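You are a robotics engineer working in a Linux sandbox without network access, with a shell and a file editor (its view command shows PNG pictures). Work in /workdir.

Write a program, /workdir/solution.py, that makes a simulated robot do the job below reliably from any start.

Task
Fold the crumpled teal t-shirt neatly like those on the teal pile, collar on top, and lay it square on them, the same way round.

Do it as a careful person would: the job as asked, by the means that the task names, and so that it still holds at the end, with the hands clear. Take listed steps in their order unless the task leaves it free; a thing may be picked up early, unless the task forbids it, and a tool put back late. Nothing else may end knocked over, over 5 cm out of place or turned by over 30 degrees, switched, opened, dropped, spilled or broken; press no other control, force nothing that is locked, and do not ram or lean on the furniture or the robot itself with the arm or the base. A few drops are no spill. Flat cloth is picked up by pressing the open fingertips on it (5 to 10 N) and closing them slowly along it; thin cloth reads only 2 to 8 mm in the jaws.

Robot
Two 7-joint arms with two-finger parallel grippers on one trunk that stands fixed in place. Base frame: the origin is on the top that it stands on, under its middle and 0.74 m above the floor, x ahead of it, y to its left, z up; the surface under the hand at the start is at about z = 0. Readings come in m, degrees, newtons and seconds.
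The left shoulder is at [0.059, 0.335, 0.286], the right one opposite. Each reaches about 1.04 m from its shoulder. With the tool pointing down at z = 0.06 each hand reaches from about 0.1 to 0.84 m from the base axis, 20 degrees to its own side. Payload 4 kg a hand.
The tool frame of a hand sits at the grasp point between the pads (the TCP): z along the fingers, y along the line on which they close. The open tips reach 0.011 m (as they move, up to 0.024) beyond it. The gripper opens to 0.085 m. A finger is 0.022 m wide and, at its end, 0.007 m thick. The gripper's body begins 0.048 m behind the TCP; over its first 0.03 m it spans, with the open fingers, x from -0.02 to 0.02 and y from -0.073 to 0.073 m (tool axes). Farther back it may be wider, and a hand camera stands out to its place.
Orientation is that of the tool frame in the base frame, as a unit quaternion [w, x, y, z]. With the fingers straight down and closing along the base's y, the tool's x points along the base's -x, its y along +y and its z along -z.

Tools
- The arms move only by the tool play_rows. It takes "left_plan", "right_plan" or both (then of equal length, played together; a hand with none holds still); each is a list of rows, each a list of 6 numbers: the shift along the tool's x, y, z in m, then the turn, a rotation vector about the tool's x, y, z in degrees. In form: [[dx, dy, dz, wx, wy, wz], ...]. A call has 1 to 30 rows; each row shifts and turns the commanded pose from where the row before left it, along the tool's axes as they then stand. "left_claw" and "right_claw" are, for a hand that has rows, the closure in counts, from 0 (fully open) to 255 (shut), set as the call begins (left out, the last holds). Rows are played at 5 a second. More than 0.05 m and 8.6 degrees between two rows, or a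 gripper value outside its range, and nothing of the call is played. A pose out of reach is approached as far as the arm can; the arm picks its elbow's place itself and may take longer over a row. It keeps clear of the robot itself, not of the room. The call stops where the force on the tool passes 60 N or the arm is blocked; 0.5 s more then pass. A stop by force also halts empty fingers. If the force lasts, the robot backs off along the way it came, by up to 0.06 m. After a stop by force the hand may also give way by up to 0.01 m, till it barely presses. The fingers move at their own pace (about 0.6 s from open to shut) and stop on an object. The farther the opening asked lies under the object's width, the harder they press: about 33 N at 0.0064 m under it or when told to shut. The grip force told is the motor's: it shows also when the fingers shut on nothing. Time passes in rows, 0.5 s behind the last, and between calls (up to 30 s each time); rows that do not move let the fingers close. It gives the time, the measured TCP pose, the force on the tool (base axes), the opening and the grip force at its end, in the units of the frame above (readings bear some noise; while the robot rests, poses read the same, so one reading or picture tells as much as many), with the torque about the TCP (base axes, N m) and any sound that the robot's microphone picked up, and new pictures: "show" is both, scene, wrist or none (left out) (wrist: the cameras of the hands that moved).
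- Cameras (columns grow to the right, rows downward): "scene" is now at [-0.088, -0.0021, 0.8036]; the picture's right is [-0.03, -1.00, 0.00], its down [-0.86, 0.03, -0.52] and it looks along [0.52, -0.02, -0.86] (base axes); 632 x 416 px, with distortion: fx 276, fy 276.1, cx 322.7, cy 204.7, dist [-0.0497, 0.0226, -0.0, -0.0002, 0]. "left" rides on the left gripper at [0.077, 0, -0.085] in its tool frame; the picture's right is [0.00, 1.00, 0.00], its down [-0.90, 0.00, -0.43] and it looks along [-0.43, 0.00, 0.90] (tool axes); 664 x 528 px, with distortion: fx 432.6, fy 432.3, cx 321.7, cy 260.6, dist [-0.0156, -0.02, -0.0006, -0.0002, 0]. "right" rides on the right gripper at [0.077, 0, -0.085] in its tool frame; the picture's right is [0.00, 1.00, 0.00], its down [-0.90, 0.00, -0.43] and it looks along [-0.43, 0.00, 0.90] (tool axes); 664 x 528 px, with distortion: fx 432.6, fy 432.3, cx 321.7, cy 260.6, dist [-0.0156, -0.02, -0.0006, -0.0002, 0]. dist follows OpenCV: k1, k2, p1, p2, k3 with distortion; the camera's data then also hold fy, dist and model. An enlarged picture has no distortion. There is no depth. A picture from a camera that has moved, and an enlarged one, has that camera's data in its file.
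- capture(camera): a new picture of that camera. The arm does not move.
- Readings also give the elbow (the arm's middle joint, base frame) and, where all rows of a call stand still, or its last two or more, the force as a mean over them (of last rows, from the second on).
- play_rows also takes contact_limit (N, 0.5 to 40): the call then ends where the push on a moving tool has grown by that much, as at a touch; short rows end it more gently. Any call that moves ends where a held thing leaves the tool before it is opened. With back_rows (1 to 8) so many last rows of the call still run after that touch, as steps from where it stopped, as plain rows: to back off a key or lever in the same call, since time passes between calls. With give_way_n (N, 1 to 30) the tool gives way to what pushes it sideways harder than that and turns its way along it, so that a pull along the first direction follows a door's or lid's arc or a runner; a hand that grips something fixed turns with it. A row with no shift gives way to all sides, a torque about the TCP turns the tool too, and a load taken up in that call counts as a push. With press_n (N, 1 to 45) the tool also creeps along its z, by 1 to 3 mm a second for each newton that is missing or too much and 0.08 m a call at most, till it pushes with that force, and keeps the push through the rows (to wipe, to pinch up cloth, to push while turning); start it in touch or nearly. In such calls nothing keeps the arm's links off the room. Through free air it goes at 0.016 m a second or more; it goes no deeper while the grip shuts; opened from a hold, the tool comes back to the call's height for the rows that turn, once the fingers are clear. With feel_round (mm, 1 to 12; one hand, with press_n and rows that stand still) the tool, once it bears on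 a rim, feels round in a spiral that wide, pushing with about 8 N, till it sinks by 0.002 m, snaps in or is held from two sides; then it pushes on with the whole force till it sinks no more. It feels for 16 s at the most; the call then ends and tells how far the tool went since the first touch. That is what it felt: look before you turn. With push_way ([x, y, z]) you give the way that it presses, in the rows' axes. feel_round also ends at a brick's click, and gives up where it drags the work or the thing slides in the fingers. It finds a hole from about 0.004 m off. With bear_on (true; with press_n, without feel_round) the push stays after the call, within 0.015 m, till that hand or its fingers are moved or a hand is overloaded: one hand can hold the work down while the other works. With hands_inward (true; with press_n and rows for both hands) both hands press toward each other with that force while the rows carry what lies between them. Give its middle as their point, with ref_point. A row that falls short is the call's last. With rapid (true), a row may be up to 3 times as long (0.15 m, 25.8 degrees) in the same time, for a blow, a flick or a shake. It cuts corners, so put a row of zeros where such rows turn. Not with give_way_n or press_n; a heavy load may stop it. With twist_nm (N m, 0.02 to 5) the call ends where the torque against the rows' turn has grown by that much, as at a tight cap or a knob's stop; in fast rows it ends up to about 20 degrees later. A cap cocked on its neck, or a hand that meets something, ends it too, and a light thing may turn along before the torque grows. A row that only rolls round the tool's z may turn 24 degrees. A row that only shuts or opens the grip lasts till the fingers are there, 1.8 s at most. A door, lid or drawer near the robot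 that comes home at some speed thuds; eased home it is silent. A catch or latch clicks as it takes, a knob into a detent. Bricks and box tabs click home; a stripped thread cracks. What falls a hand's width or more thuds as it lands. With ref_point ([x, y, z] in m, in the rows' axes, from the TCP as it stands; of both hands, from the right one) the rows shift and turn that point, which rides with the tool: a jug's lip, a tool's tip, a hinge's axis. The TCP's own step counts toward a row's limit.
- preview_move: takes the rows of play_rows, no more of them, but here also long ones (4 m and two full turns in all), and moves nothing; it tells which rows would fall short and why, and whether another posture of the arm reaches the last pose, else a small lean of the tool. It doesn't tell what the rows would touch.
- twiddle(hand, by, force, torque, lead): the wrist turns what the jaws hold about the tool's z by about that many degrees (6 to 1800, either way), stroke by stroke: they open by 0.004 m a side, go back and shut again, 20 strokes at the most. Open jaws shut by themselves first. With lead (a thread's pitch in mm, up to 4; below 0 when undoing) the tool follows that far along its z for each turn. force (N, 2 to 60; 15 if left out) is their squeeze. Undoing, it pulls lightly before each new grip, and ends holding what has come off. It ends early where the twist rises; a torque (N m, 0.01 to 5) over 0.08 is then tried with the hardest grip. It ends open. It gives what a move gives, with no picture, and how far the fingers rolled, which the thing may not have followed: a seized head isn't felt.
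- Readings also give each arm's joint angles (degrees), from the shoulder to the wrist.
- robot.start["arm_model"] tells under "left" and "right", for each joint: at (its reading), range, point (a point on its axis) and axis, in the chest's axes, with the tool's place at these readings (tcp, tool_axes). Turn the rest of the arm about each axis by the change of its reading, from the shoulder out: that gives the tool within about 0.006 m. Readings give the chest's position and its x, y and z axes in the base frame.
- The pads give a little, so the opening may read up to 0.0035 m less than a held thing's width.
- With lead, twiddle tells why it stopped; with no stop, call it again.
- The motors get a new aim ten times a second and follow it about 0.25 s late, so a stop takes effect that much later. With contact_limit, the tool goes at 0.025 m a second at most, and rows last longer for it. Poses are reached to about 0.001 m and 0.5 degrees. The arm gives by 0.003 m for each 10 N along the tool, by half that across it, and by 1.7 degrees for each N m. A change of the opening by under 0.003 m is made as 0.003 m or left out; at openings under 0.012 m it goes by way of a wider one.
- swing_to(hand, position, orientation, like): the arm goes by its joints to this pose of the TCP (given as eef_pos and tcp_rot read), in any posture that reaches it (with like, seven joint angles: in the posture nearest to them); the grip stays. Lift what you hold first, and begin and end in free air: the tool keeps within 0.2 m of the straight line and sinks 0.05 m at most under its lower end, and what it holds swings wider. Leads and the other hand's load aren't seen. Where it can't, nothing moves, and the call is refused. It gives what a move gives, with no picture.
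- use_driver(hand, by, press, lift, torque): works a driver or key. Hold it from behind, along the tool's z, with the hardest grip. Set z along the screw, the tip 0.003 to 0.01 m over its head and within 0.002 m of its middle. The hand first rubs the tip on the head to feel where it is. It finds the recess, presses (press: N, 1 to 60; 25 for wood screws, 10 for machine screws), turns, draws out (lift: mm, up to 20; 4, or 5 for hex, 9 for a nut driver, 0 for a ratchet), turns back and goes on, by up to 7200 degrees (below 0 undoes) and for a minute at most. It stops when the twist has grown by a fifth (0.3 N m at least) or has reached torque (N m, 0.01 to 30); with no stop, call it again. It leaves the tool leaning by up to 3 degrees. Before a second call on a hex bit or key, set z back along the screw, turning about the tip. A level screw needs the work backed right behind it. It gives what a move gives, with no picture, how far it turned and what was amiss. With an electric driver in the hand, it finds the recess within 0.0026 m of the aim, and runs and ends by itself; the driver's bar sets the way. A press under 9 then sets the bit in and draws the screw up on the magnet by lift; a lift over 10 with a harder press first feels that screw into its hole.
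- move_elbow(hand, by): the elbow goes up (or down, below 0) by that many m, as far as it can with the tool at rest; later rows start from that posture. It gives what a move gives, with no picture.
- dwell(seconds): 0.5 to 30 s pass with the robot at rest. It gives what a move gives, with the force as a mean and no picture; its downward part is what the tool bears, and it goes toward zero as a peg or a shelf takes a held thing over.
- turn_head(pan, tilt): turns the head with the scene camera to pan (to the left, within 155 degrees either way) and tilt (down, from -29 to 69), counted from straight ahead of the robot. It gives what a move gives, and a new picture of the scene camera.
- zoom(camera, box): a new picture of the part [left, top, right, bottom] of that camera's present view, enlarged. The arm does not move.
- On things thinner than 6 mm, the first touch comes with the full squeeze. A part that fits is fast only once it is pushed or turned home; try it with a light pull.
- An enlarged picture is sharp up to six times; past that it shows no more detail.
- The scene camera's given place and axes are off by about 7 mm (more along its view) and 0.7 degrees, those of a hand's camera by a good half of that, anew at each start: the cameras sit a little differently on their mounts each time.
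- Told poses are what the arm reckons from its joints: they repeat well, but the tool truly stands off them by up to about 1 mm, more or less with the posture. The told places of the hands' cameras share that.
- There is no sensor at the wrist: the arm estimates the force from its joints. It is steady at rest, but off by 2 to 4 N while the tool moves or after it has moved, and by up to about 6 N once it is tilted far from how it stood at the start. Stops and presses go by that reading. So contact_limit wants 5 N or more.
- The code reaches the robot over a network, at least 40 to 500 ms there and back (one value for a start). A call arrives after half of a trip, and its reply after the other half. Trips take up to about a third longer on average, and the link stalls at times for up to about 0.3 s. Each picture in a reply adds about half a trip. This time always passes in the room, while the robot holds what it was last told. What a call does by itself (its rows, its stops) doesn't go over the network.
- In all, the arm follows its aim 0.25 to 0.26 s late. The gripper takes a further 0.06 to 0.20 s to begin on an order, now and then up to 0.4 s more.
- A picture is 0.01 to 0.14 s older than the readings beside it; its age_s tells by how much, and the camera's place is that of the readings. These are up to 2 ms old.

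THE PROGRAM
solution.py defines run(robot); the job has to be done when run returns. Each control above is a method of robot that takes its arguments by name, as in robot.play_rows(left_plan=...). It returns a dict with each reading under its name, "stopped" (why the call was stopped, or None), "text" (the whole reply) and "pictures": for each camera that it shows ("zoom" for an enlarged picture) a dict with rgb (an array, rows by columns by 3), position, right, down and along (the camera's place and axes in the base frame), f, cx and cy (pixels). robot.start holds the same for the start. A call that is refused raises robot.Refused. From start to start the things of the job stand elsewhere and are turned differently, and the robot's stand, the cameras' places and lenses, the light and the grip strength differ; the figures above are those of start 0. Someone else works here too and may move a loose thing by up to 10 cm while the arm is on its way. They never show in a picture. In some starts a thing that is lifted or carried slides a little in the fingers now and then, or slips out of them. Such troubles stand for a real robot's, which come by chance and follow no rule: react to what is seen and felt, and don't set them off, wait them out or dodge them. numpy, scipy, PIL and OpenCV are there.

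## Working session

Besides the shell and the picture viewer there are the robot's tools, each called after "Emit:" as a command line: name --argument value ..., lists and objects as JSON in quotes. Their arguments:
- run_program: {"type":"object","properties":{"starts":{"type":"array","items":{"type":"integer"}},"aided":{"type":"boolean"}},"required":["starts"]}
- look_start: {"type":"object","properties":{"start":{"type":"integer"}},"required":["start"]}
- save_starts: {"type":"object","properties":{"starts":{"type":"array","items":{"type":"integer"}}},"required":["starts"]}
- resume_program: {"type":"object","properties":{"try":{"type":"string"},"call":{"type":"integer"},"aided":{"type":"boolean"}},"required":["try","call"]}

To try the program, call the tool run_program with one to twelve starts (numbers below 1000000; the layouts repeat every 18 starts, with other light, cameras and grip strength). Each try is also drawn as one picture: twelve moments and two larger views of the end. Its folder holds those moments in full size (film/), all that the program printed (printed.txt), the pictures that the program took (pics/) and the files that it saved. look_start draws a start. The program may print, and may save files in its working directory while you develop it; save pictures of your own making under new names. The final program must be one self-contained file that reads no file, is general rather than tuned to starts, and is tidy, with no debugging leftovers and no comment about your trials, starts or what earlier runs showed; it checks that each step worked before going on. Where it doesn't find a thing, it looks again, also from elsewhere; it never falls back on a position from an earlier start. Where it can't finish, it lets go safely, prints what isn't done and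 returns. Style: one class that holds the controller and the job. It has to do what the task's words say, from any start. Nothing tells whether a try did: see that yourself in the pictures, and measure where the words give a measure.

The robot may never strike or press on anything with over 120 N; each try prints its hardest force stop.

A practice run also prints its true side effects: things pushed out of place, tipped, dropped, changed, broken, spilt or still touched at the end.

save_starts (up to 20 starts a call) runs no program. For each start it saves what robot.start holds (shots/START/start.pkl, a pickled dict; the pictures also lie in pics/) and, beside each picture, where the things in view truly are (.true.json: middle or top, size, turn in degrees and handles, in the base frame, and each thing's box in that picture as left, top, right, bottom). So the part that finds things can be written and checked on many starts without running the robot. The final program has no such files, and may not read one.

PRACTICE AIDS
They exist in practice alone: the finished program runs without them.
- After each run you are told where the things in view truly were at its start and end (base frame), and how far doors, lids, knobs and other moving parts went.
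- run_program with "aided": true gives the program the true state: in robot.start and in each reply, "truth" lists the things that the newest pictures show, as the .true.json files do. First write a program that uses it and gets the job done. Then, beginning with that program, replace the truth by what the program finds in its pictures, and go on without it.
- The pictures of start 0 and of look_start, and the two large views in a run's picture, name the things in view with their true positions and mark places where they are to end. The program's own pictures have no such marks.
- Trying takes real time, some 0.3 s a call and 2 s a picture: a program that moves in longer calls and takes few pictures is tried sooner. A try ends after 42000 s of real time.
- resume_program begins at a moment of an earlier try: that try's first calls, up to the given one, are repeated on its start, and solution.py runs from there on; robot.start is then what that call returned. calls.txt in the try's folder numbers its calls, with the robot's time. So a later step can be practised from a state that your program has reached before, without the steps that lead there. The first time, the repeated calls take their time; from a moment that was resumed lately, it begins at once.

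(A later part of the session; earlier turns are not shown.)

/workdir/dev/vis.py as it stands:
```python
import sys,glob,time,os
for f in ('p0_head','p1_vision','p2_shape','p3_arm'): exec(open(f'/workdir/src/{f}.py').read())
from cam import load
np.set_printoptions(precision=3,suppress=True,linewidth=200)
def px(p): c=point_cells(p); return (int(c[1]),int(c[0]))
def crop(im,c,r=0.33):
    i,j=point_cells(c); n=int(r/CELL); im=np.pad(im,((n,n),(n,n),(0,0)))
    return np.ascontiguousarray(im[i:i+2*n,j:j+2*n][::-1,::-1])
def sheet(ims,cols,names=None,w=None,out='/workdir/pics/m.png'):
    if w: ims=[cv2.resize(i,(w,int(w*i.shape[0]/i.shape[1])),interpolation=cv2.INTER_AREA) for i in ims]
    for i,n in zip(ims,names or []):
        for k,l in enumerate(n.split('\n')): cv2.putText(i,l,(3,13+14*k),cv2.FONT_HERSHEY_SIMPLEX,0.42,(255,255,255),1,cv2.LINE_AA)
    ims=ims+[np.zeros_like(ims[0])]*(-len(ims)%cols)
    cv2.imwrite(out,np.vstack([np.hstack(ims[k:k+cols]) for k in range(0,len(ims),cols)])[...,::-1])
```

```bash
cd /workdir; sed -n 400,800p src/p4_class.py
```

```text
            if not plan:
                return UNREACHABLE
            cost += plan.cost
        return min(cost + 20 * (not self.can_uncurl(origin, angle, top, leasts)), UNREACHABLE - 1)

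    def can_uncurl(self, origin, angle, top, leasts=LEAST_MARGINS):
        """Whether the hands reach the shoulders and the sleeves of a flat shirt that lies here."""
        shrug = shrug_tracks([(top - SHOULDER_END[0], side * SHOULDER_END[1]) for side in (1, -1)])
        pull = pull_tracks([(top - 0.095, side * 0.175) for side in (1, -1)], top, 0)
        return all(self.approach(fold_choices(tracks, origin, angle), FOLDING, leasts) for tracks in (shrug, pull))

    def ranked_places(self, footprint, moves, angles=range(-180, 180, 15)):
        """The best origin at each angle for a footprint that must lie free and moves that must be easy, best first."""
        grid = np.stack(np.meshgrid(np.arange(0, 0.66, 0.0125), np.arange(-0.66, 0.66, 0.0125)), -1).reshape(-1, 2)
        places, footprint = [], np.vstack([footprint, (footprint + footprint.mean(0)) / 2, footprint.mean(0)])
        for angle in angles:
            crowding = (np.maximum(1 - sample(self.room, spot(footprint, grid[:, None], angle)) / 0.03, 0) ** 2).sum(1)
            keep = np.argsort(crowding)[:800]
            cost = crowding[keep] + (distance(spot(footprint.mean(0), grid[keep], angle), [0.33, 0]) / 0.3) ** 2
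            for tracks in moves:
                poses = placed(tracks, 0, angle)[:, None] + np.c_[grid[keep], np.zeros((len(keep), 4))][:, None]
                cost = cost + np.min([sum(awkwardness(hand, track, self.space).mean(-1) for hand, track in way.items())
                                      for way in either_way(poses)], 0)
            places.append(SimpleNamespace(origin=grid[keep[cost.argmin()]], angle=angle, cost=cost.min()))
        return sorted(places, key=lambda place: place.cost)

    # ------------------------------------------------------------ spreading the shirt

    def spread(self, shirt, hem=None):
        """Takes the shirt by the best hold that it offers: its hem, a cuff, or else any tip."""
        hems, cuffs = hems_of(shirt.edge) if hem is None else [hem], cuffs_of(shirt.edge)
        promising = self.lays < 6 and self.setbacks < 2
        self.lays += 1
        if promising and hems and shirt.area > 0.07:
            self.spread_by_hem(shirt, hems[0])
        elif promising and cuffs and shirt.area > 0.055:
            self.spread_by_cuff(shirt, *cuffs[0])
        else:
            self.lays = 0
            self.draw_out(shirt)

    def draw_out(self, shirt):
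        """Takes the cloth by a tip, draws it out in a line and spreads it between that tip and the far one."""
        tips = tips_of(shirt)[:3]
        choices, places = [], []
        for (rank, tip), (hand, other) in itertools.product(enumerate(tips), (HANDS, HANDS[::-1])):
            start = np.r_[tip.point + 0.018 * tip.inward, 0, bearing(tip.inward), 0, 0]
            lays = [placed(lay_track(LINE_DEPTH, 0, 0)[:-2], place.origin, place.angle) for place in self.places['line']]
            costs = [place.cost + awkwardness(hand, lay, self.space).mean()
                     + awkwardness(other, lay[1] * [1, 1, 0, 1, 1, 1], self.space)
                     + 8 * max(0, SIDE[hand] * heading(place.angle)[1] + 0.5)
                     for place, lay in zip(self.places['line'], lays)]
            for k in np.argsort(costs)[:2]:
                lays[k][:, 3], lays[k][-1, 2] = start[3], 0.025
                rise = [start + share * (lays[k][0] - start) + [0, 0, 0.06, 0, 0, 0] for share in (0.2, 0.6)]
                choices.append(({hand: np.vstack([start, rise, lays[k]])}, costs[k] + 30 * ((rank - self.draws // 2) % len(tips))))
                places.append(self.places['line'][k])
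        self.draws += 1
        plan = self.approach(choices, [GRABBING] + [DANGLING] * 8)
        self.pinch(plan, 0.045, shirt)
        (hand, track), = plan.tracks.items()
        self.carry({hand: track[1:]})
        self.expected = spot([0.22, 0], places[plan.choice].origin, places[plan.choice].angle)
        self.take_far_tip(hand, HANDS[hand == 'left'])
        self.hang(SPREAD_DEPTH, stretch=True)
        self.lay('spread', SPREAD_DEPTH)

    def take_far_tip(self, hand, other):
        """Gives the other hand a thin tip at the far end of the cloth that trails from the one."""
        refused = []
        for last in (False, False, True):
            line = self.find_shirt()
            farthest = distance(line.edge, self.pose[hand][:2]).max()
            tips, choices = [], []
            for tip in corners(line.edge, 0.02, 35):
                short = farthest - distance(tip.point, self.pose[hand][:2])
                if short < 0.08:
                    tried = sum(distance(tip.point, point) < 0.04 for point in refused)
                    grip = np.r_[tip.point + 0.013 * tip.inward, 0, bearing(tip.inward) + 90, 0, 0]
                    choices.append(({other: grip[None]}, short / 0.02 - tip.turn / 8 + 20 * tried))
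                    tips.append(tip.point)
            if not tips:
                raise RuntimeError('the cloth shows no far tip')
            plan = self.approach(choices, [GRABBING])
            self.pinch(plan, 0.034, line)
            if last or self.reply[f'{other}_opening'] < 0.0055:
                return
            refused.append(tips[plan.choice])
            self.set_jaws([other], 0.034)
            self.holding.discard(other)
            self.move({other: [self.pose[other] + [0, 0, 0.1, 0, 0, 0]]})
            self.park()

    def spread_by_cuff(self, shirt, cuff, sleeve):
        """Spreads the shirt between an open cuff and the end that lies farthest from it, which lays the hem bare."""
        far = shirt.edge[distance(shirt.edge, cuff).argmax()]
        near = shirt.edge[distance(shirt.edge, far) < 0.035]
        inward = unit(near.mean(0) - far + 0.01 * unit(shirt.centre - far))
        grips = [(cuff + 0.014 * sleeve, bearing(sleeve)), (far + 0.018 * inward, bearing(inward))]
        self.pinch(self.approach(self.lift_choices(grips), [GRABBING] + [CARRYING] * 3), 0.038, shirt)
        self.hang(SPREAD_DEPTH, stretch=True)
        self.lay('spread', SPREAD_DEPTH)

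    def spread_by_hem(self, shirt, hem):
        """Holds the shirt up by these corners of its hem and lays it out flat on its front."""
        opening, inset, lean = self.V['hem']
        across = unit(hem[1] - hem[0])
        grips = [(corner + inset * left_of(across) + 0.014 * sign * across, bearing(across) + 90)
                 for corner, sign in zip(hem, (1, -1))]
        lifts, whole, give = self.lift_choices(grips), [], [PINCHING] + [CARRYING] * 3
        for lift, cost in lifts:
            side = np.sign((lift['right'][0, :2] - lift['left'][0, :2]) @ across) * (-1 if shirt.printed > 0.0002 else 1)
            hanging = {hand: np.r_[track[-1, :2], HEM_DEPTH + 0.05, track[-1, 3:]] for hand, track in lift.items()}
            for way in self.lay_ways(hanging, 'flat', HEM_DEPTH, lean, 0, side)[:7]:
                whole.append(({hand: np.vstack([lift[hand], way.tracks[hand]]) for hand in HANDS}, cost + way.cost))
        self.pinch(self.approach(whole, give + LAYING) or self.approach(lifts, give), opening, shirt)
        self.hang(HEM_DEPTH, stretch=False)
        self.place = self.lay('flat', HEM_DEPTH, lean, slack=-0.005)
        self.collar_angle, self.sleeves, self.tucks = self.place.angle, 'curled', 0

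    def lift_choices(self, grips):
        """Choices of tracks from two (point, closing angle) grips to where the hands hold the cloth side by side."""
        choices = []
        for way in either_way([np.r_[point, 0, closing + 90, 0, 0] for point, closing in grips]):
            line = way['left'][:2] - way['right'][:2]
            tracks = swing_tracks(way, side_by_side(self.hub, np.linalg.norm(line)), [0, 0.18, 0.3, 0.35])
            choices.append((tracks, (wrapped(bearing(line) - 90) / 90) ** 2))
        return choices

    def span(self):
        return distance(self.pose['left'][:2], self.pose['right'][:2])

    def hang(self, depth, stretch):
        """Holds the cloth up between the hands, over the middle of the free table."""
        high = depth + 0.05
        heights = [0.1, 0.2, (0.2 + high) / 2 + 0.03, high, high]
        choices = [(swing_tracks(self.pose, side_by_side(self.hub + [ahead, 0], min(self.span(), 0.4)), heights), 40 * ahead)
                   for ahead in (0, 0.04, 0.08)]
        found = plans(choices, [CARRYING] * 5, self.pose, self.space, least=-0.012)
        self.carry(self.first_clear(found, 'the hands cannot lift the cloth from there').tracks)
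        if stretch:
            apart = {hand: [self.pose[hand] + [0, SIDE[hand] * (0.5 - self.span()) / 2, 0, 0, 0, 0]] for hand in HANDS}
            self.move(apart, 0.01, contact_limit=5)
            self.check_hold()

    def front_faces_robot(self):
        """Whether the scene camera sees the print on the cloth that hangs between the hands."""
        middle = (self.pose['left'][:3] + self.pose['right'][:3]) / 2
        chest = [middle + [0, y, z] for y, z in itertools.product((-0.14, 0.14), (0.04 - middle[2], -0.03))]
        return shows_print(self.zoom(chest)['rgb'])

    def lay_ways(self, hanging, kind, depth, lean, slack, front_down):
        """Ways to lay cloth from these poses at a place of this kind, the likeliest first.

        front_down is the side of a place (1 left, -1 right) that the left hand is on when the front comes to lie below.
        """
        span, ways = distance(hanging['left'][:2], hanging['right'][:2]) - slack, []
        for place, side in itertools.product(self.places[kind], (1, -1)):
            lays = {hand: placed(lay_track(depth, side * SIDE[hand] * span / 2, lean), place.origin, place.angle)
                    for hand in HANDS}
            heights = np.linspace(hanging['left'][2], depth + 0.04, 4)
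            swing = swing_tracks(hanging, {hand: lays[hand][0] for hand in HANDS}, heights)
            for hand in HANDS:
                lays[hand][:, 3] = swing[hand][-1, 3]
            ways.append(SimpleNamespace(tracks={hand: np.vstack([swing[hand][1:-1], lays[hand]]) for hand in HANDS},
                                        cost=place.cost + (60 if kind == 'flat' else 12) * (side != front_down),
                                        place=place, turn=wrapped(place.angle - 90 + 90 * side)))
        return sorted(ways, key=lambda way: way.cost + (way.turn / 65) ** 4)

    def lay(self, kind, depth, lean=0, slack=0.012):
        """Lays the hanging cloth, front down if it can be done, at a place of this kind, and returns the place."""
        ways = self.lay_ways(self.pose, kind, depth, lean, slack, 1 if self.front_faces_robot() else -1)[:16]
        found = plans([(way.tracks, way.cost) for way in ways], LAYING, self.pose, self.space)
        plan = self.first_clear(found, 'there is no place to lay the cloth')
        place = ways[plan.choice].place
        self.expected = spot([depth / 2, 0], place.origin, place.angle)
        self.set_down(plan.tracks, 0.035)
        return place

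    # ------------------------------------------------------------ folding

    def is_smooth(self, frame):
        """Whether a spread shirt shows its full length and width, its collar and both its shoulders."""
        neck, misfit = neck_in(frame)
        drop = frame.length - profile(frame, (1, 0), neck + np.array([-1, 1]) * self.pile.width / 2).min()
        if self.lays > 3:
            return frame.length > 0.385 and frame.width > 0.285 and misfit < 0.007 and drop < 0.05 and abs(neck) < 0.035
        return frame.length > 0.39 and frame.width > 0.295 and misfit < 0.0055 and drop < 0.04 and abs(neck) < 0.025

    def fold_on(self, frame):
        """Takes the next step in folding the shirt; False if it lies as no step of the folding should leave it."""
        pile, long = self.pile, frame.length > 0.375
        reach = {side: np.median(flank(frame, side)[1]) for side in (1, -1)}
        if frame.shape.printed > 0.0002:
            return False
        if long and frame.width > 0.28:
            return self.begin_folding(frame)
        if long and frame.width > pile.width + 0.035:
            self.fold_side(frame, -1, pile.width - reach[1])
            return True
        if not abs(reach[1] + reach[-1] - pile.width - (0 if long else 0.009)) < SIZE_TOLERANCE:
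            return False
        side = max((1, -1), key=lambda side: flank(frame, side)[1].max() - reach[side])
        if flank(frame, side)[1].max() - reach[side] > STICKING_OUT and self.tucks < 3:
            self.tuck_in(frame, side, reach[side])
        elif long:
            self.fold_hem(frame)
        elif abs(frame.length - pile.length) < SIZE_TOLERANCE:
            self.put_on_pile(frame)
        else:
            return False
        return True

    def begin_folding(self, frame):
        """Straightens the sleeves of a flat shirt, or folds its first side; False if it has to be laid anew."""
        if self.sleeves == 'shrugged':
            self.pull_sleeves(frame)
            return True
        if not self.is_smooth(frame):
            return False
        sides = {side: side_grips(frame, side) for side in (1, -1)}
        if self.folding_cost(frame.origin, frame.angle, (0, frame.length), sides) == UNREACHABLE:
            self.place.cost += 20
            return False
        curled = self.sleeves == 'curled' and min(grips[1][1] for grips in sides.values()) < SLEEVE_TIP[1] - 0.015
        if self.V['uncurl'] and curled and self.can_uncurl(frame.origin, frame.angle, frame.length):
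            self.shrug(frame)
        else:
            self.fold_side(frame, 1, neck_in(frame)[0] + self.pile.width / 2)
        return True

    def fold(self, frame, tracks, opening, layers):
        plan = self.approach(fold_choices(tracks, frame.origin, frame.angle), FOLDING)
        self.pinch(plan, opening, frame.shape, layers)
        self.set_down({hand: track[1:] for hand, track in plan.tracks.items()}, 0.03, 0.03)

    def shrug(self, frame):
        """Lifts the shoulders and lays them inward, so that the sleeves unroll and trail behind them."""
        offsets = neck_in(frame)[0] + np.array([1, -1]) * SHOULDER_END[1]
        self.fold(frame, shrug_tracks(zip(profile(frame, (1, 0), offsets), offsets)), 0.034, 2)
        self.sleeves = 'shrugged'

    def pull_sleeves(self, frame):
        """Draws the sleeves out by their tips till the shoulders lie flat again."""
        tips = [outermost(frame, (0.5, side)) for side in (1, -1)]
        self.fold(frame, pull_tracks(tips, frame.length, neck_in(frame)[0]), 0.034, 2)
        self.sleeves = 'out'

    def side_tracks(self, points, side, line):
        """Tracks, in the shirt's frame, that fold these (along, out) points of a side in over the line that far out."""
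        opening, inset, lean, rise = self.V['side']
        return np.array([fold_track((along, side * (out - inset)), (along, side * (2 * line - out + inset + opening / 2 + 0.01)),
                                    90, lean, rise, 0.012) for along, out in points])

    def fold_side(self, frame, side, line):
        """Folds a side in by its hem and its sleeve."""
        self.fold(frame, self.side_tracks(side_grips(frame, side), side, line), self.V['side'][0], 2)

    def tuck_in(self, frame, side, line):
        """Turns in the tip that sticks out farthest beyond a folded side."""
        self.tucks += 1
        along, out = flank(frame, side)
        at, tip = along[out > out.max() - 0.003].mean(), out.max()
        start, end = max(tip - 0.008, line + 0.012), 2 * line - tip - 0.025
        self.fold(frame, [fold_track((at, side * start), (at, side * end), 0, 20, 1.0, 0.02)], 0.04, 2)

    def hem_tracks(self, ends, line):
        """Tracks, in the shirt's frame, that fold the hem, which ends here on the left and right, up over a line."""
        opening, inset, lean = self.V['up']
        return np.array([fold_track((end + inset, across), (2 * line - end - inset - opening / 2 - 0.008, across), 0, lean, 0.75, 0.016)
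                         for end, across in zip(ends, np.array([1, -1]) * (self.pile.width / 2 - 0.027))])

    def fold_hem(self, frame):
        """Folds the hem up to the shoulders."""
        offsets = np.array([[1], [-1]]) * (self.pile.width / 2 - 0.027) + [-0.006, 0, 0.006]
        ends = -np.median(profile(frame, (-1, 0), offsets), 1)
        self.fold(frame, self.hem_tracks(ends, frame.length - self.pile.length - 0.003), self.V['up'][0], 4)

    # ------------------------------------------------------------ piling

    def pile_choices(self, origin, angle, length):
        """Choices of tracks that hang the folded shirt from the ends of its fold and draw it over the pile, collar up."""
        _, inset, lean = self.V['carry']
        pile, depth = self.pile, length - inset - 0.015
        high, end = depth + pile.top + 0.06, (pile.length + length) / 2 - depth
        up = [(inset, 0), (0.045, 0.06), (0.12, 0.16), (0.16, high)]
        choices = []
        for side, bulge, beyond in itertools.product((1, -1), (0, 0.12), (0.035, 0.012)):
            if side * heading(pile.angle)[0] > 0.5:
                continue
            start = end + depth + beyond
            down = [(start, high, 0), (start, depth + pile.top, 0.2), (start - 0.06, depth + pile.top - 0.025, 0.3),
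                    (end + depth / 2 - 0.02, depth / 2 + pile.top + 0.015, 0.7), (end + 0.02, pile.top + 0.045, 1),
                    (end, pile.top + 0.018, 1)]
            lift, put = {}, {}
            for hand in HANDS:
                out = side * SIDE[hand] * (pile.width / 2 - 0.022)
                track = withdrawn([[along, -out, z, 0, share * lean, 0] for along, z, share in down])
                put[hand] = reaching_across(hand, placed(track, pile.origin, pile.angle))
                inward = np.clip(0.5 * put[hand][-3, 4:] @ left_of(heading(pile.angle)), -20, 20)
                lift[hand] = placed([[along, out, z, 90, 0, -inward] for along, z in up], origin, angle)
            ends = [{hand: part[hand][k] for hand in HANDS} for part, k in ((lift, -1), (put, 0))]
            tracks = swing_tracks(*ends, [high] * 5)
            for hand, swing in tracks.items():
                swing[:, 0] += bulge * np.array([0, 0.7, 1, 0.9, 0])
                put[hand][:, 3] = swing[-1, 3]
                tracks[hand] = np.vstack([lift[hand], reaching_across(hand, swing[1:-1]), put[hand]])
            choices.append((tracks, 5 * bulge + 150 * (0.035 - beyond)))
        return choices

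    def put_on_pile(self, packet):
        if not self.measure_pile(self.pile.centre):
            self.park()
            self.find_pile([self.capture('scene')])
        self.park()
        plan = self.approach(self.pile_choices(packet.origin, packet.angle, packet.length), PILING)
        self.pinch(plan, self.V['carry'][0], packet.shape, 8)
        self.collar_angle = None
        self.carry({hand: track[1:4] for hand, track in plan.tracks.items()}, 0.035)
        self.carry({hand: track[4:8] for hand, track in plan.tracks.items()})
        self.on_pile = True
        self.set_down({hand: track[8:] for hand, track in plan.tracks.items()}, 0.045, 0.025)

    def check_pile(self):
        """Whether the shirt lies square on the pile, print up; one that lies there askew is taken off again."""
        pile = self.pile
        picture = self.look_down(pile.centre)
        self.park()
        shapes = [shape for shape in self.shapes_in(picture, pile.top + 0.012) if distance(shape.centre, pile.centre) < 0.2]
        beside = self.shapes_in(self.zoom_round(self.hub, 0.7), 0.004, 0.015, beside_pile=True)
        if beside or not shapes:
            self.on_pile = False
            return False
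        top = min(shapes, key=lambda shape: distance(shape.centre, pile.centre))
        beyond = (abs(spot(top.edge - pile.centre, 0, -pile.angle)) - [pile.length / 2, pile.width / 2]).max()
        if beyond < 0.023 and top.printed > 0.0003 and distance(top.marks.mean(0), pile.mark) < 0.028:
            return True
        self.take_off_pile(top)
        return False

    def take_off_pile(self, top):
        choices = [({hand: np.array([[*top.centre, z, self.pile.angle + turn, 0, 0] for z in (self.pile.top, 0.2, 0.4)])}, 0)
                   for hand, turn in itertools.product(HANDS, (0, 90))]
        plan = self.approach(choices, [GRABBING] + [DANGLING] * 2)
        self.pinch(plan, 0.05, None, 8, self.pile.top + 0.004)
        self.carry({hand: track[1:] for hand, track in plan.tracks.items()})
        self.on_pile = False
        self.let_go()

    # ------------------------------------------------------------ the job

    def advance(self):
        """Looks how things lie and takes the step that is due; True once the job is done."""
        if self.places is None:
            self.survey()
        if self.on_pile:
            return self.check_pile()
        if self.pile_has_moved():
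            self.find_pile([self.capture('scene')])
        shirt, hem = self.find_shirt(), None
        if self.collar_angle is not None and self.setbacks < 3:
            frame = squared_up(shirt, self.collar_angle)
            self.collar_angle = frame.angle
            if self.fold_on(frame):
                return False
            if frame.length > 0.36 and frame.width > 0.27:
                hem = spot([outermost(frame, (-1, side)) for side in (1, -1)], frame.origin, frame.angle)
        self.collar_angle = None
        self.spread(shirt, hem)
        return False

    def work(self):
        troubles = (RuntimeError, ValueError, IndexError, self.robot.Refused)
        for _ in range(STEP_LIMIT):
            try:
                if self.advance():
                    print('The shirt lies folded on the pile.')
                    return
                self.setbacks = 0
            except troubles as trouble:
                print(f'Starting this step again: {trouble}')
                self.setbacks += 1
                with contextlib.suppress(*troubles):
                    self.let_go()
            if self.reply['t'] > TIME_LIMIT and not self.on_pile:
                break
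        if self.on_pile:
            print('Not done: the shirt is on the pile, but was not seen to lie square on it.')
        else:
            print('Not done: the shirt is not folded and not on the pile.')


def run(robot):
    ShirtFolder(robot).work()
```

```bash
cd /workdir/dev; ls; cat devwrap.py e9.py ed.py mk.sh mall.sh lg.sh
```

```text
cam.py
chk.py
devwrap.py
dset.pkl
dset.py
e1.py
e2.py
e3.py
e4.py
e5.py
e6.py
e7.py
e8.py
e9.py
ed.py
face.py
hl.py
kin.py
lg.sh
lib.py
looks.py
m5.py
mall.sh
mk.sh
mock.py
mock2.py
mont.py
pick.py
pk.py
slv.py
slv2.py
src_006
src_008
state.py
t_cal.py
t_cal2.py
t_ends.py
t_face.py
t_grid.py
t_ik.py
t_lobe.py
t_lobe2.py
t_neck.py
t_put.py
t_run.py
t_shape.py
t_slv.py
t_space.py
t_sw.py
t_tip.py
t_view.py
t_wood.py
tr.py
vis.py


import time, os, re, builtins, pickle, traceback
np.set_printoptions(precision=3, suppress=True, linewidth=200)
_log=open('log.txt','a',buffering=1)
def log(*a): builtins.print(*a,file=_log)
def start_no(): return int(re.findall(r'start(\d+)',os.getcwd())[-1])
class Spy:
    max_calls=300; max_wall=6300; max_t=360
    def __init__(s,robot): s.r=robot; s.start=robot.start; s.Refused=robot.Refused; s.n=0; s.t0=time.time(); s.truth=None; s.piles=None; s.t=0
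    def __getattr__(s,name):
        def call(**k):
            if s.n>s.max_calls or time.time()-s.t0>s.max_wall or s.t>s.max_t: log('GUARD'); builtins.print('GUARD',s.n,s.t); raise SystemExit
            r=getattr(s.r,name)(**k); s.n+=1; s.t=r.get('t',s.t)
            if name=='play_rows':
                hs=[h for h in HANDS if h+'_plan' in k]
                log(f"{s.n} t={r['t']} w={time.time()-s.t0:.0f} n={len(k[hs[0]+'_plan'])} {str(r['stopped'] or '')[:60]}",*[f"{h[0]}: {read_pose(r,h,0)[:3]} {read_pose(r,h,0)[3:].round()} F{np.array(r[h+'_wrist_force']).round()} o={r[h+'_opening']} e{np.round(r[h+'_elbow'],2)} j{np.round(r[h+'_joint angles']).astype(int)}" for h in hs])
                for ln in r['text'].split('\n'):
                    if 'reach' in ln or 'sound' in ln or 'heard' in ln: log('     !',ln[:200])
            else: log(s.n,name,k)
            T=r.get('truth') or []
            for t in T:
                if 'own_corners' in t: s.truth=t
            s.piles=[t for t in T if 'folded' in t['name'] and 'own_corners' not in t] or s.piles
            return r
        return call
def traced(cls):
    for name in 'survey draw_out take_far_tip spread_by_cuff shrug pull_sleeves spread_by_hem front_faces_robot fold_on fold_side tuck_in fold_hem put_on_pile check_pile take_off_pile let_go has_moved pile_has_moved measure_pile find_shirt is_clear'.split():
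        def wrap(f,name=name):
            def g(self,*a,**k):
                if name not in('has_moved','pile_has_moved','find_shirt','front_faces_robot','measure_pile','fold_on','is_clear'): log('==',name,*[round(float(v),3) for v in a if isinstance(v,(int,float))]); self.story=getattr(self,'story',[])+[name.split('_')[-1]]
                if name=='fold_on':
                    F=a[0]; at=np.array([.03,.1,.2,.3,.37]) if F.length>.3 else np.array([.02,.06,.1,.14,.18]); n=neck_in(F)
                    log(f'   FRAME o={F.origin} a={F.angle:.1f} L={F.length:.3f} W={F.width:.3f} neck={n[0]:.3f} res={n[1]*1000:.1f} left={(1000*profile(F,(0,1),at)).round()} right={(1000*profile(F,(0,-1),at)).round()} out={[round(1000*(flank(F,q)[1].max()-np.median(flank(F,q)[1]))) for q in(1,-1)]} drop={(1000*(F.length-profile(F,(1,0),n[0]+np.array([.08,-.08])))).round()}')
                r=f(self,*a,**k)
                if name=='find_shirt':
                    t=self.robot.truth or {}
                    log(f'   LOOK {self.robot.n} at={r.centre.round(3).tolist()} area={r.area:.3f} print={r.printed:.4f}',{k:np.array(t[k])[...,:2].tolist() if k!='lies_open' and k!='top_z' else t[k] for k in('own_corners','neck','lies_open','top_z') if k in t})
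                elif name=='measure_pile' and r: log('   pile',{k:np.round(v,3).tolist() for k,v in vars(self.pile).items() if k!='corners'},[(p['centre'],p.get('yaw')) for p in self.robot.piles or []])
                elif name=='survey': pickle.dump(self.mounts,open('mounts.pkl','wb')); log('   hub',self.hub,*[f'\n   {k}: '+' '.join(f'{p.origin.round(2)}{p.angle}:{p.cost:.1f}' for p in sorted(v,key=lambda p:p.cost)[:16 if k=='flat' else 5]) for k,v in self.places.items()])
                elif name=='check_pile': log('   END',r,self.robot.truth)
                elif name=='is_clear':
                    if not r and not QUIET: log('   not clear',a[1],why())
                elif name=='front_faces_robot' or (name.endswith('moved') and r) or (name=='fold_on' and not r): log('  ',name,r)
                return r
            return g
        setattr(cls,name,wrap(getattr(cls,name)))
traced(ShirtFolder)
def print(*a): log('SAY',*a); builtins.print(*a)
_followed=followed; _eased=eased; LAST={}
def followed(hand,poses,*a):
    b,m=_followed(hand,poses,*a); LAST[hand]=(b,m,poses); return b,m
def why():
    out=[]
    for h in HANDS:
        b,m,P=LAST[h]
        for k,n in enumerate('trunk table space joint miss'.split()):
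            if m[:,k].min()<0: i=m[:,k].argmin(); out.append(f'{h[0]}.{n}={m[i,k]:.3f}@{i}/{len(P)}{P[i].round(2)}')
    g=gap(LAST['left'][0],LAST['right'][0])-0.004; i=g.argmin()
    if g[i]<0: out.append(f'gap={g[i]:.3f}@{i}/{len(g)}{LAST["left"][2][i].round(2)}{LAST["right"][2][i].round(2)}')
    return ' '.join(out)
def eased(w,g,space):
    r=_eased(w,g,space); LAST['eased']=r,space; return r
_plans=plans
def plans(*a,**k):
    f=_plans(*a,**k)
    if not f and not QUIET:
        (P,c,m),space=LAST['eased']; j=m.min(1).argmax(); i=m[j].argmin(); N='trunk table space far near bend twist back sway'.split()
        log('   no plan',m[j].round(3),*[f'{h[0]}{P[h][j,i].round(2)} {N[posture(h,P[h][j,i],space)[1].argmin()]}={posture(h,P[h][j,i],space)[1].min():.3f}' for h in HANDS])
    return f
QUIET=False; _fc=ShirtFolder.folding_cost
def fc(self,*a):
    global QUIET
    QUIET=True; r=_fc(self,*a); QUIET=False
    if len(a)<5: log('   folding cost',r)
    return r
ShirtFolder.folding_cost=fc
def shrug_back(self, frame):
    offsets = neck_in(frame)[0] + np.array([1, -1]) * SHOULDER_END[1]
    tracks=[]
    for along,out in zip(profile(frame, (1, 0), offsets), offsets):
        s=np.sign(out); a=along-0.012
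        way=[(0,0,0.012),(0.004,0.004,0.03),(0.016,0.03,0.075),(0.016,0.07,0.075),(0.008,0.085,0.035),(0.002,0.04,0.016),(0,0,0.012)]
        tracks.append(withdrawn([[a-b,out-s*i,z,90,0,0] for b,i,z in way]))
    self.fold(frame, np.array(tracks), 0.034, 2)
    self.sleeves='out'
def run(robot):
    R=Spy(robot); R.max_t=400; R.max_wall=8100; s=ShirtFolder(R); k=start_no()//18
    s.V=dict(s.V)
    if k%3==1:
        def sb(frame): log('== shrug_back'); s.story.append('back'); shrug_back(s,frame)
        s.shrug=sb
    if k%3==2: s.V['uncurl']=False
    off=s.take_off_pile
    def once(top):
        try: off(top)
        finally:
            s.find_shirt(); s.look_down(s.pile.centre); raise SystemExit
    s.take_off_pile=once
    log(s.V)
    try: s.work()
    finally: builtins.print(' '.join(getattr(s,'story',[])),R.t)
def sub(f,a,b):
    f='/workdir/'+f if '/' in f else '/workdir/src/'+f
    s=open(f).read(); assert s.count(a)==1,(f,a[:60],s.count(a)); open(f,'w').write(s.replace(a,b))
def between(f,a,z,b):
    f='/workdir/'+f if '/' in f else '/workdir/src/'+f
    s=open(f).read(); assert s.count(a)==1,(f,a[:60],s.count(a)); i=s.index(a); j=s.index(z,i); open(f,'w').write(s[:i]+b+s[j:])
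H,V,S,A,C='p0_head.py','p1_vision.py','p2_shape.py','p3_arm.py','p4_class.py'
#!/bin/bash
cd /workdir; cat src/p0_head.py src/p1_vision.py src/p2_shape.py src/p3_arm.py src/p4_class.py > solution.py; for f in "$@"; do cat dev/$f >> solution.py; done; python3 -m py_compile solution.py; date
#!/bin/bash
k=$1; shift; L=${@:-0 1 2 3 4 5 6 7 8 9 10 11 12 13 14 15 16 17}
echo $L | tr ' ' '\n' | OMP_NUM_THREADS=1 OPENBLAS_NUM_THREADS=1 xargs -P2 -I{} sh -c "timeout 400 python3 mock2.py $k {} > /tmp/o{}.txt 2>&1"
for l in $L; do grep -v 'The shirt lies' /tmp/o$l.txt | sed -e "s/('line'.*('flat'/ flat/" -e "s/('half'.*('put'/ put/" | cut -c1-260; echo "   notclear $(grep -c 'not clear' /tmp/m_start$((l+18*k))/log.txt)"; done
#!/bin/bash
# lg.sh run start [from-pattern] : compact log
d=/workdir/runs/$1_start$2/log.txt
awk -v p="${3:-.}" '$0~p{on=1} on' $d | grep -v '^[0-9]* \(t=\|zoom\|capture\|swing_to\|turn_head\)' | grep -v '^   \(line\|spread\|flat\):' | sed -e "s/{'own_corners.*lies_open'/open/" | uniq | cut -c1-${4:-200}
```

```bash
cd /workdir/dev; cat chk.py looks.py pk.py tr.py hl.py; ls /workdir/runs | tail -30; ls /workdir/runs/009_start378 /workdir/runs/009_start378/film
```

```text
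import sys,re,glob,pickle
from vis import *
run=sys.argv[1]; ims=[]; names=[]
for st in sys.argv[2:]:
    d=f'/workdir/runs/{run}_start{st}'; M=pickle.load(open(d+'/mounts.pkl','rb')); n={'left':0,'right':0}; step=''; pile=None
    F={h:sorted(glob.glob(d+f'/pics/*_{h}.png'),key=lambda f:int(f.split('/')[-1].split('_')[0])) for h in n}
    for h in n: F[h]=[f for f in F[h] if not f.split('/')[-1].startswith('000')]
    for ln in open(d+'/log.txt'):
        if ln.startswith('== '): step=ln[3:].strip()
        if ln.startswith('   pile'): pile=eval(ln[8:ln.index('}')+1])
        m=re.match(r"\d+ capture {'camera': '(left|right)'",ln)
        if m:
            n[m[1]]+=1
            if step in('check_pile','put_on_pile'):
                p=remounted(load(F[m[1]][n[m[1]]-1]),M[m[1]]); z=pile['top']+(0.012 if step=='check_pile' else -0.008); im=top_view(p,z)
                P=min(cloth_patches(im),key=lambda q:distance(cell_points(np.argwhere(q).mean(0)),pile['centre'])); S=shape_of(P,im)
                e=spot(S.edge-pile['centre'],0,-pile['angle'])
                print(st,step,'ext',e.min(0).round(3),e.max(0).round(3),'beyond',(abs(e)-[pile['length']/2,pile['width']/2]).max().round(3),'printed',round(S.printed,5),'mark',(S.marks.mean(0)-pile['mark']).round(3))
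                ims.append(cv2.resize(crop(im,np.array(pile['centre']),.17),(380,380),interpolation=cv2.INTER_CUBIC)); names.append(f'{st} {step}')
sheet(ims,4,names)
"""looks.py run start[,start..] [size] [from] : top views of every LOOK, a row per start"""
import sys,re,glob,pickle,cv2,numpy as np
from vis import *
from cam import load
run=sys.argv[1]; size=int(sys.argv[3]) if len(sys.argv)>3 else 170; first=sys.argv[4] if len(sys.argv)>4 else None; half=float(sys.argv[5]) if len(sys.argv)>5 else .33
rows=[]
for st in sys.argv[2].split(','):
    d=f'/workdir/runs/{run}_start{st}'; M=pickle.load(open(d+'/mounts.pkl','rb')); row=[]; step='start'; on=first in(None,'-')
    L=open(d+'/log.txt').read().split('\n')[:600]
    Z=sorted(glob.glob(d+'/pics/*_zoom.png'),key=lambda f:int(f.split('/')[-1].split('_')[0])); nz=0
    for i,ln in enumerate(L):
        nz+=bool(re.match(r'\d+ zoom',ln))
        if ln.startswith('== '): step=ln[3:].replace('spread_by_','').replace('take_','')
        if ln.startswith('TROUBLE'): step+='!'
        m=re.match(r'\s+LOOK (\d+)',ln)
        if m:
            if first and (first in step or (first=='hem' and 'let_go' in step)): on=True
            if not on: continue
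            f=Z[nz-1]; p=remounted(load(f),M['scene']); im=top_view(p,0.004)
            P=cloth_patches(im); c=re.search(r"at=(\[.*?\])",ln)
            c=np.array(eval(c[1])) if c else np.array([.33,0])
            P=min(P,key=lambda q:distance(cell_points(np.argwhere(q).mean(0)),c)); c=np.argwhere(P); c=(c.min(0)+c.max(0))//2; h=int(half/CELL)
            im=np.pad(im,((h,h),(h,h),(0,0)))[c[0]:c[0]+2*h,c[1]:c[1]+2*h][::-1,::-1]
            im=cv2.resize(im,(size,size),interpolation=cv2.INTER_AREA if size<2*h else cv2.INTER_CUBIC); cv2.putText(im,f'{st}:{m[1]} {step}',(2,11),0,.38,(255,255,255),1); row.append(im)
    rows.append(row)
n=min(max(map(len,rows)),1700//size); out=[]
for r in rows:
    for k in range(0,len(r),n): q=r[k:k+n]; out.append(np.hstack(q+[np.zeros((size,size,3),np.uint8)]*(n-len(q))))
cv2.imwrite('/workdir/pics/m.png',np.vstack(out)[...,::-1])
"""pk.py run size half cols start:look ... : top views of the given LOOKs"""
import sys,re,glob,pickle
from vis import *
def look(run,st,n,z=0.004):
    d=glob.glob(f'/workdir/runs/{run}_start{st}')[0]; M=pickle.load(open(d+'/mounts.pkl','rb'))
    Z=sorted(glob.glob(d+'/pics/*_zoom.png'),key=lambda f:int(f.split('/')[-1].split('_')[0])); nz=0
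    for ln in open(d+'/log.txt'):
        nz+=bool(re.match(r'\d+ zoom',ln))
        if re.match(rf'\s+LOOK {n} ',ln): break
    im=top_view(remounted(load(Z[nz-1]),M['scene']),z); c=re.search(r"at=(\[.*?\])",ln); c=np.array(eval(c[1])) if c else np.array([.33,0])
    return im,min(cloth_patches(im),key=lambda q:distance(cell_points(np.argwhere(q).mean(0)),c)),ln
if __name__=='__main__':
    run,size,half,cols=sys.argv[1],int(sys.argv[2]),float(sys.argv[3]),int(sys.argv[4]); ims=[]
    for a in sys.argv[5:]:
        im,P,ln=look(run,*a.split(':')); c=np.argwhere(P); ims.append(cv2.resize(crop(im,cell_points((c.min(0)+c.max(0))/2),half),(size,size),interpolation=cv2.INTER_CUBIC))
    sheet(ims,cols,sys.argv[5:])
"""tr.py run starts: truth in the strip's frame from the flat state on"""
import sys,re
from vis import *
for st in sys.argv[2:]:
    L=open(f'/workdir/runs/{sys.argv[1]}_start{st}/log.txt').read().split('\n'); rows=[]; step=''
    for i,ln in enumerate(L):
        if ln.startswith('== '): step=ln[3:]
        if 'LOOK' in ln and 'own_corners' in ln and L[i+1].startswith('   FRAME'):
            T=eval(ln[ln.index('{'):]); m=re.search(r'o=\[(.*?)\] a=(\S+) L=(\S+) W=(\S+)',L[i+1]); rows.append((step,T,np.array(m[1].split(),float),float(m[2]),m[3],m[4]))
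    k=max(i for i,r in enumerate(rows) if r[0].startswith('fold_side -1')) if any(r[0].startswith('fold_side -1') for r in rows) else None
    if k is None: continue
    o,a=rows[k][2:4]; print('==',st,a)
    for r in rows[k-2:k+2]:
        T=r[1]; f=lambda p:(1000*spot(np.array(p)[...,:2]-o,0,-a)).round().astype(int).tolist()
        print(f'  {r[0][:12]:12} o={f(r[2])} da={r[3]-a:.1f} L={r[4]} W={r[5]} hem={f(T["own_corners"][:2])} tips={f(T["own_corners"][2:])} neck={f(T["neck"])} top={T["top_z"]}')
"""hl.py runs: table of hem lays"""
import sys,re,glob
from vis import *
H=re.compile(r'([lr]): \[(.*?)\] \[(.*?)\] F\[.*?\] o=(\S+)')
for run in sys.argv[1:]:
  for d in sorted(glob.glob(f'/workdir/runs/{run}_start*')):
    L=open(d+'/log.txt').read().split('\n'); prev=None; cur=None
    for i,ln in enumerate(L):
        if ln.startswith('== '): cur=[] if 'spread_by_hem' in ln else None
        h={m[0]:(np.array(m[1].split(),float),np.array(m[2].split(),float),float(m[3])) for m in H.findall(ln)}
        if cur is not None and len(h)==2 and max(v[2] for v in h.values())<0.012: cur.append(h)
        m=re.search(r'LOOK (\d+) at=(\[.*?\]).*print=(\S+)',ln)
        if m:
            c=np.array(eval(m[2]))
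            if cur and L[i+1].startswith('   FRAME'):
                sd=lambda h,c:np.sign((h['l'][0][:2]-h['r'][0][:2])@left_of(c-(h['l'][0][:2]+h['r'][0][:2])/2))
                f=re.search(r'a=(\S+) L=(\S+) W=(\S+) neck=(\S+) res=(\S+)',L[i+1]); a=heading(float(f[1])); e=cur[-1]
                print(d[-12:].replace('_start',':')[-7:],m[1].rjust(3),'FLIP' if sd(cur[0],prev)!=sd(e,c) else 'same',f'span {distance(cur[0]["l"][0],cur[0]["r"][0]):.3f}->{distance(e["l"][0],e["r"][0]):.3f}','o',[e[k][2] for k in 'lr'],'lean',[round(e[k][1][1:]@a) for k in 'lr'],f[0],'front up' if float(m[3])>0 else '')
            prev=c; cur=None
006_start79
006_start98
007_start0
007_start18
007_start36
007_start54
008_start105
008_start125
008_start127
008_start147
008_start167
008_start187
008_start20
008_start208
008_start228
008_start40
008_start60
008_start85
009_start378
009_start380
009_start382
009_start385
009_start391
009_start393
009_start397
009_start404
009_start413
009_start417
009_start419
009_start420
/workdir/runs/009_start378:
calls.txt
film
film.png
log.txt
mounts.pkl
pics
printed.txt
solution.py

/workdir/runs/009_start378/film:
00_0s.png
01_12s.png
02_32s.png
03_74s.png
04_101s.png
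05_120s.png
06_155s.png
07_184s.png
08_217s.png
09_259s.png
10_332s.png
11_387s.png
```

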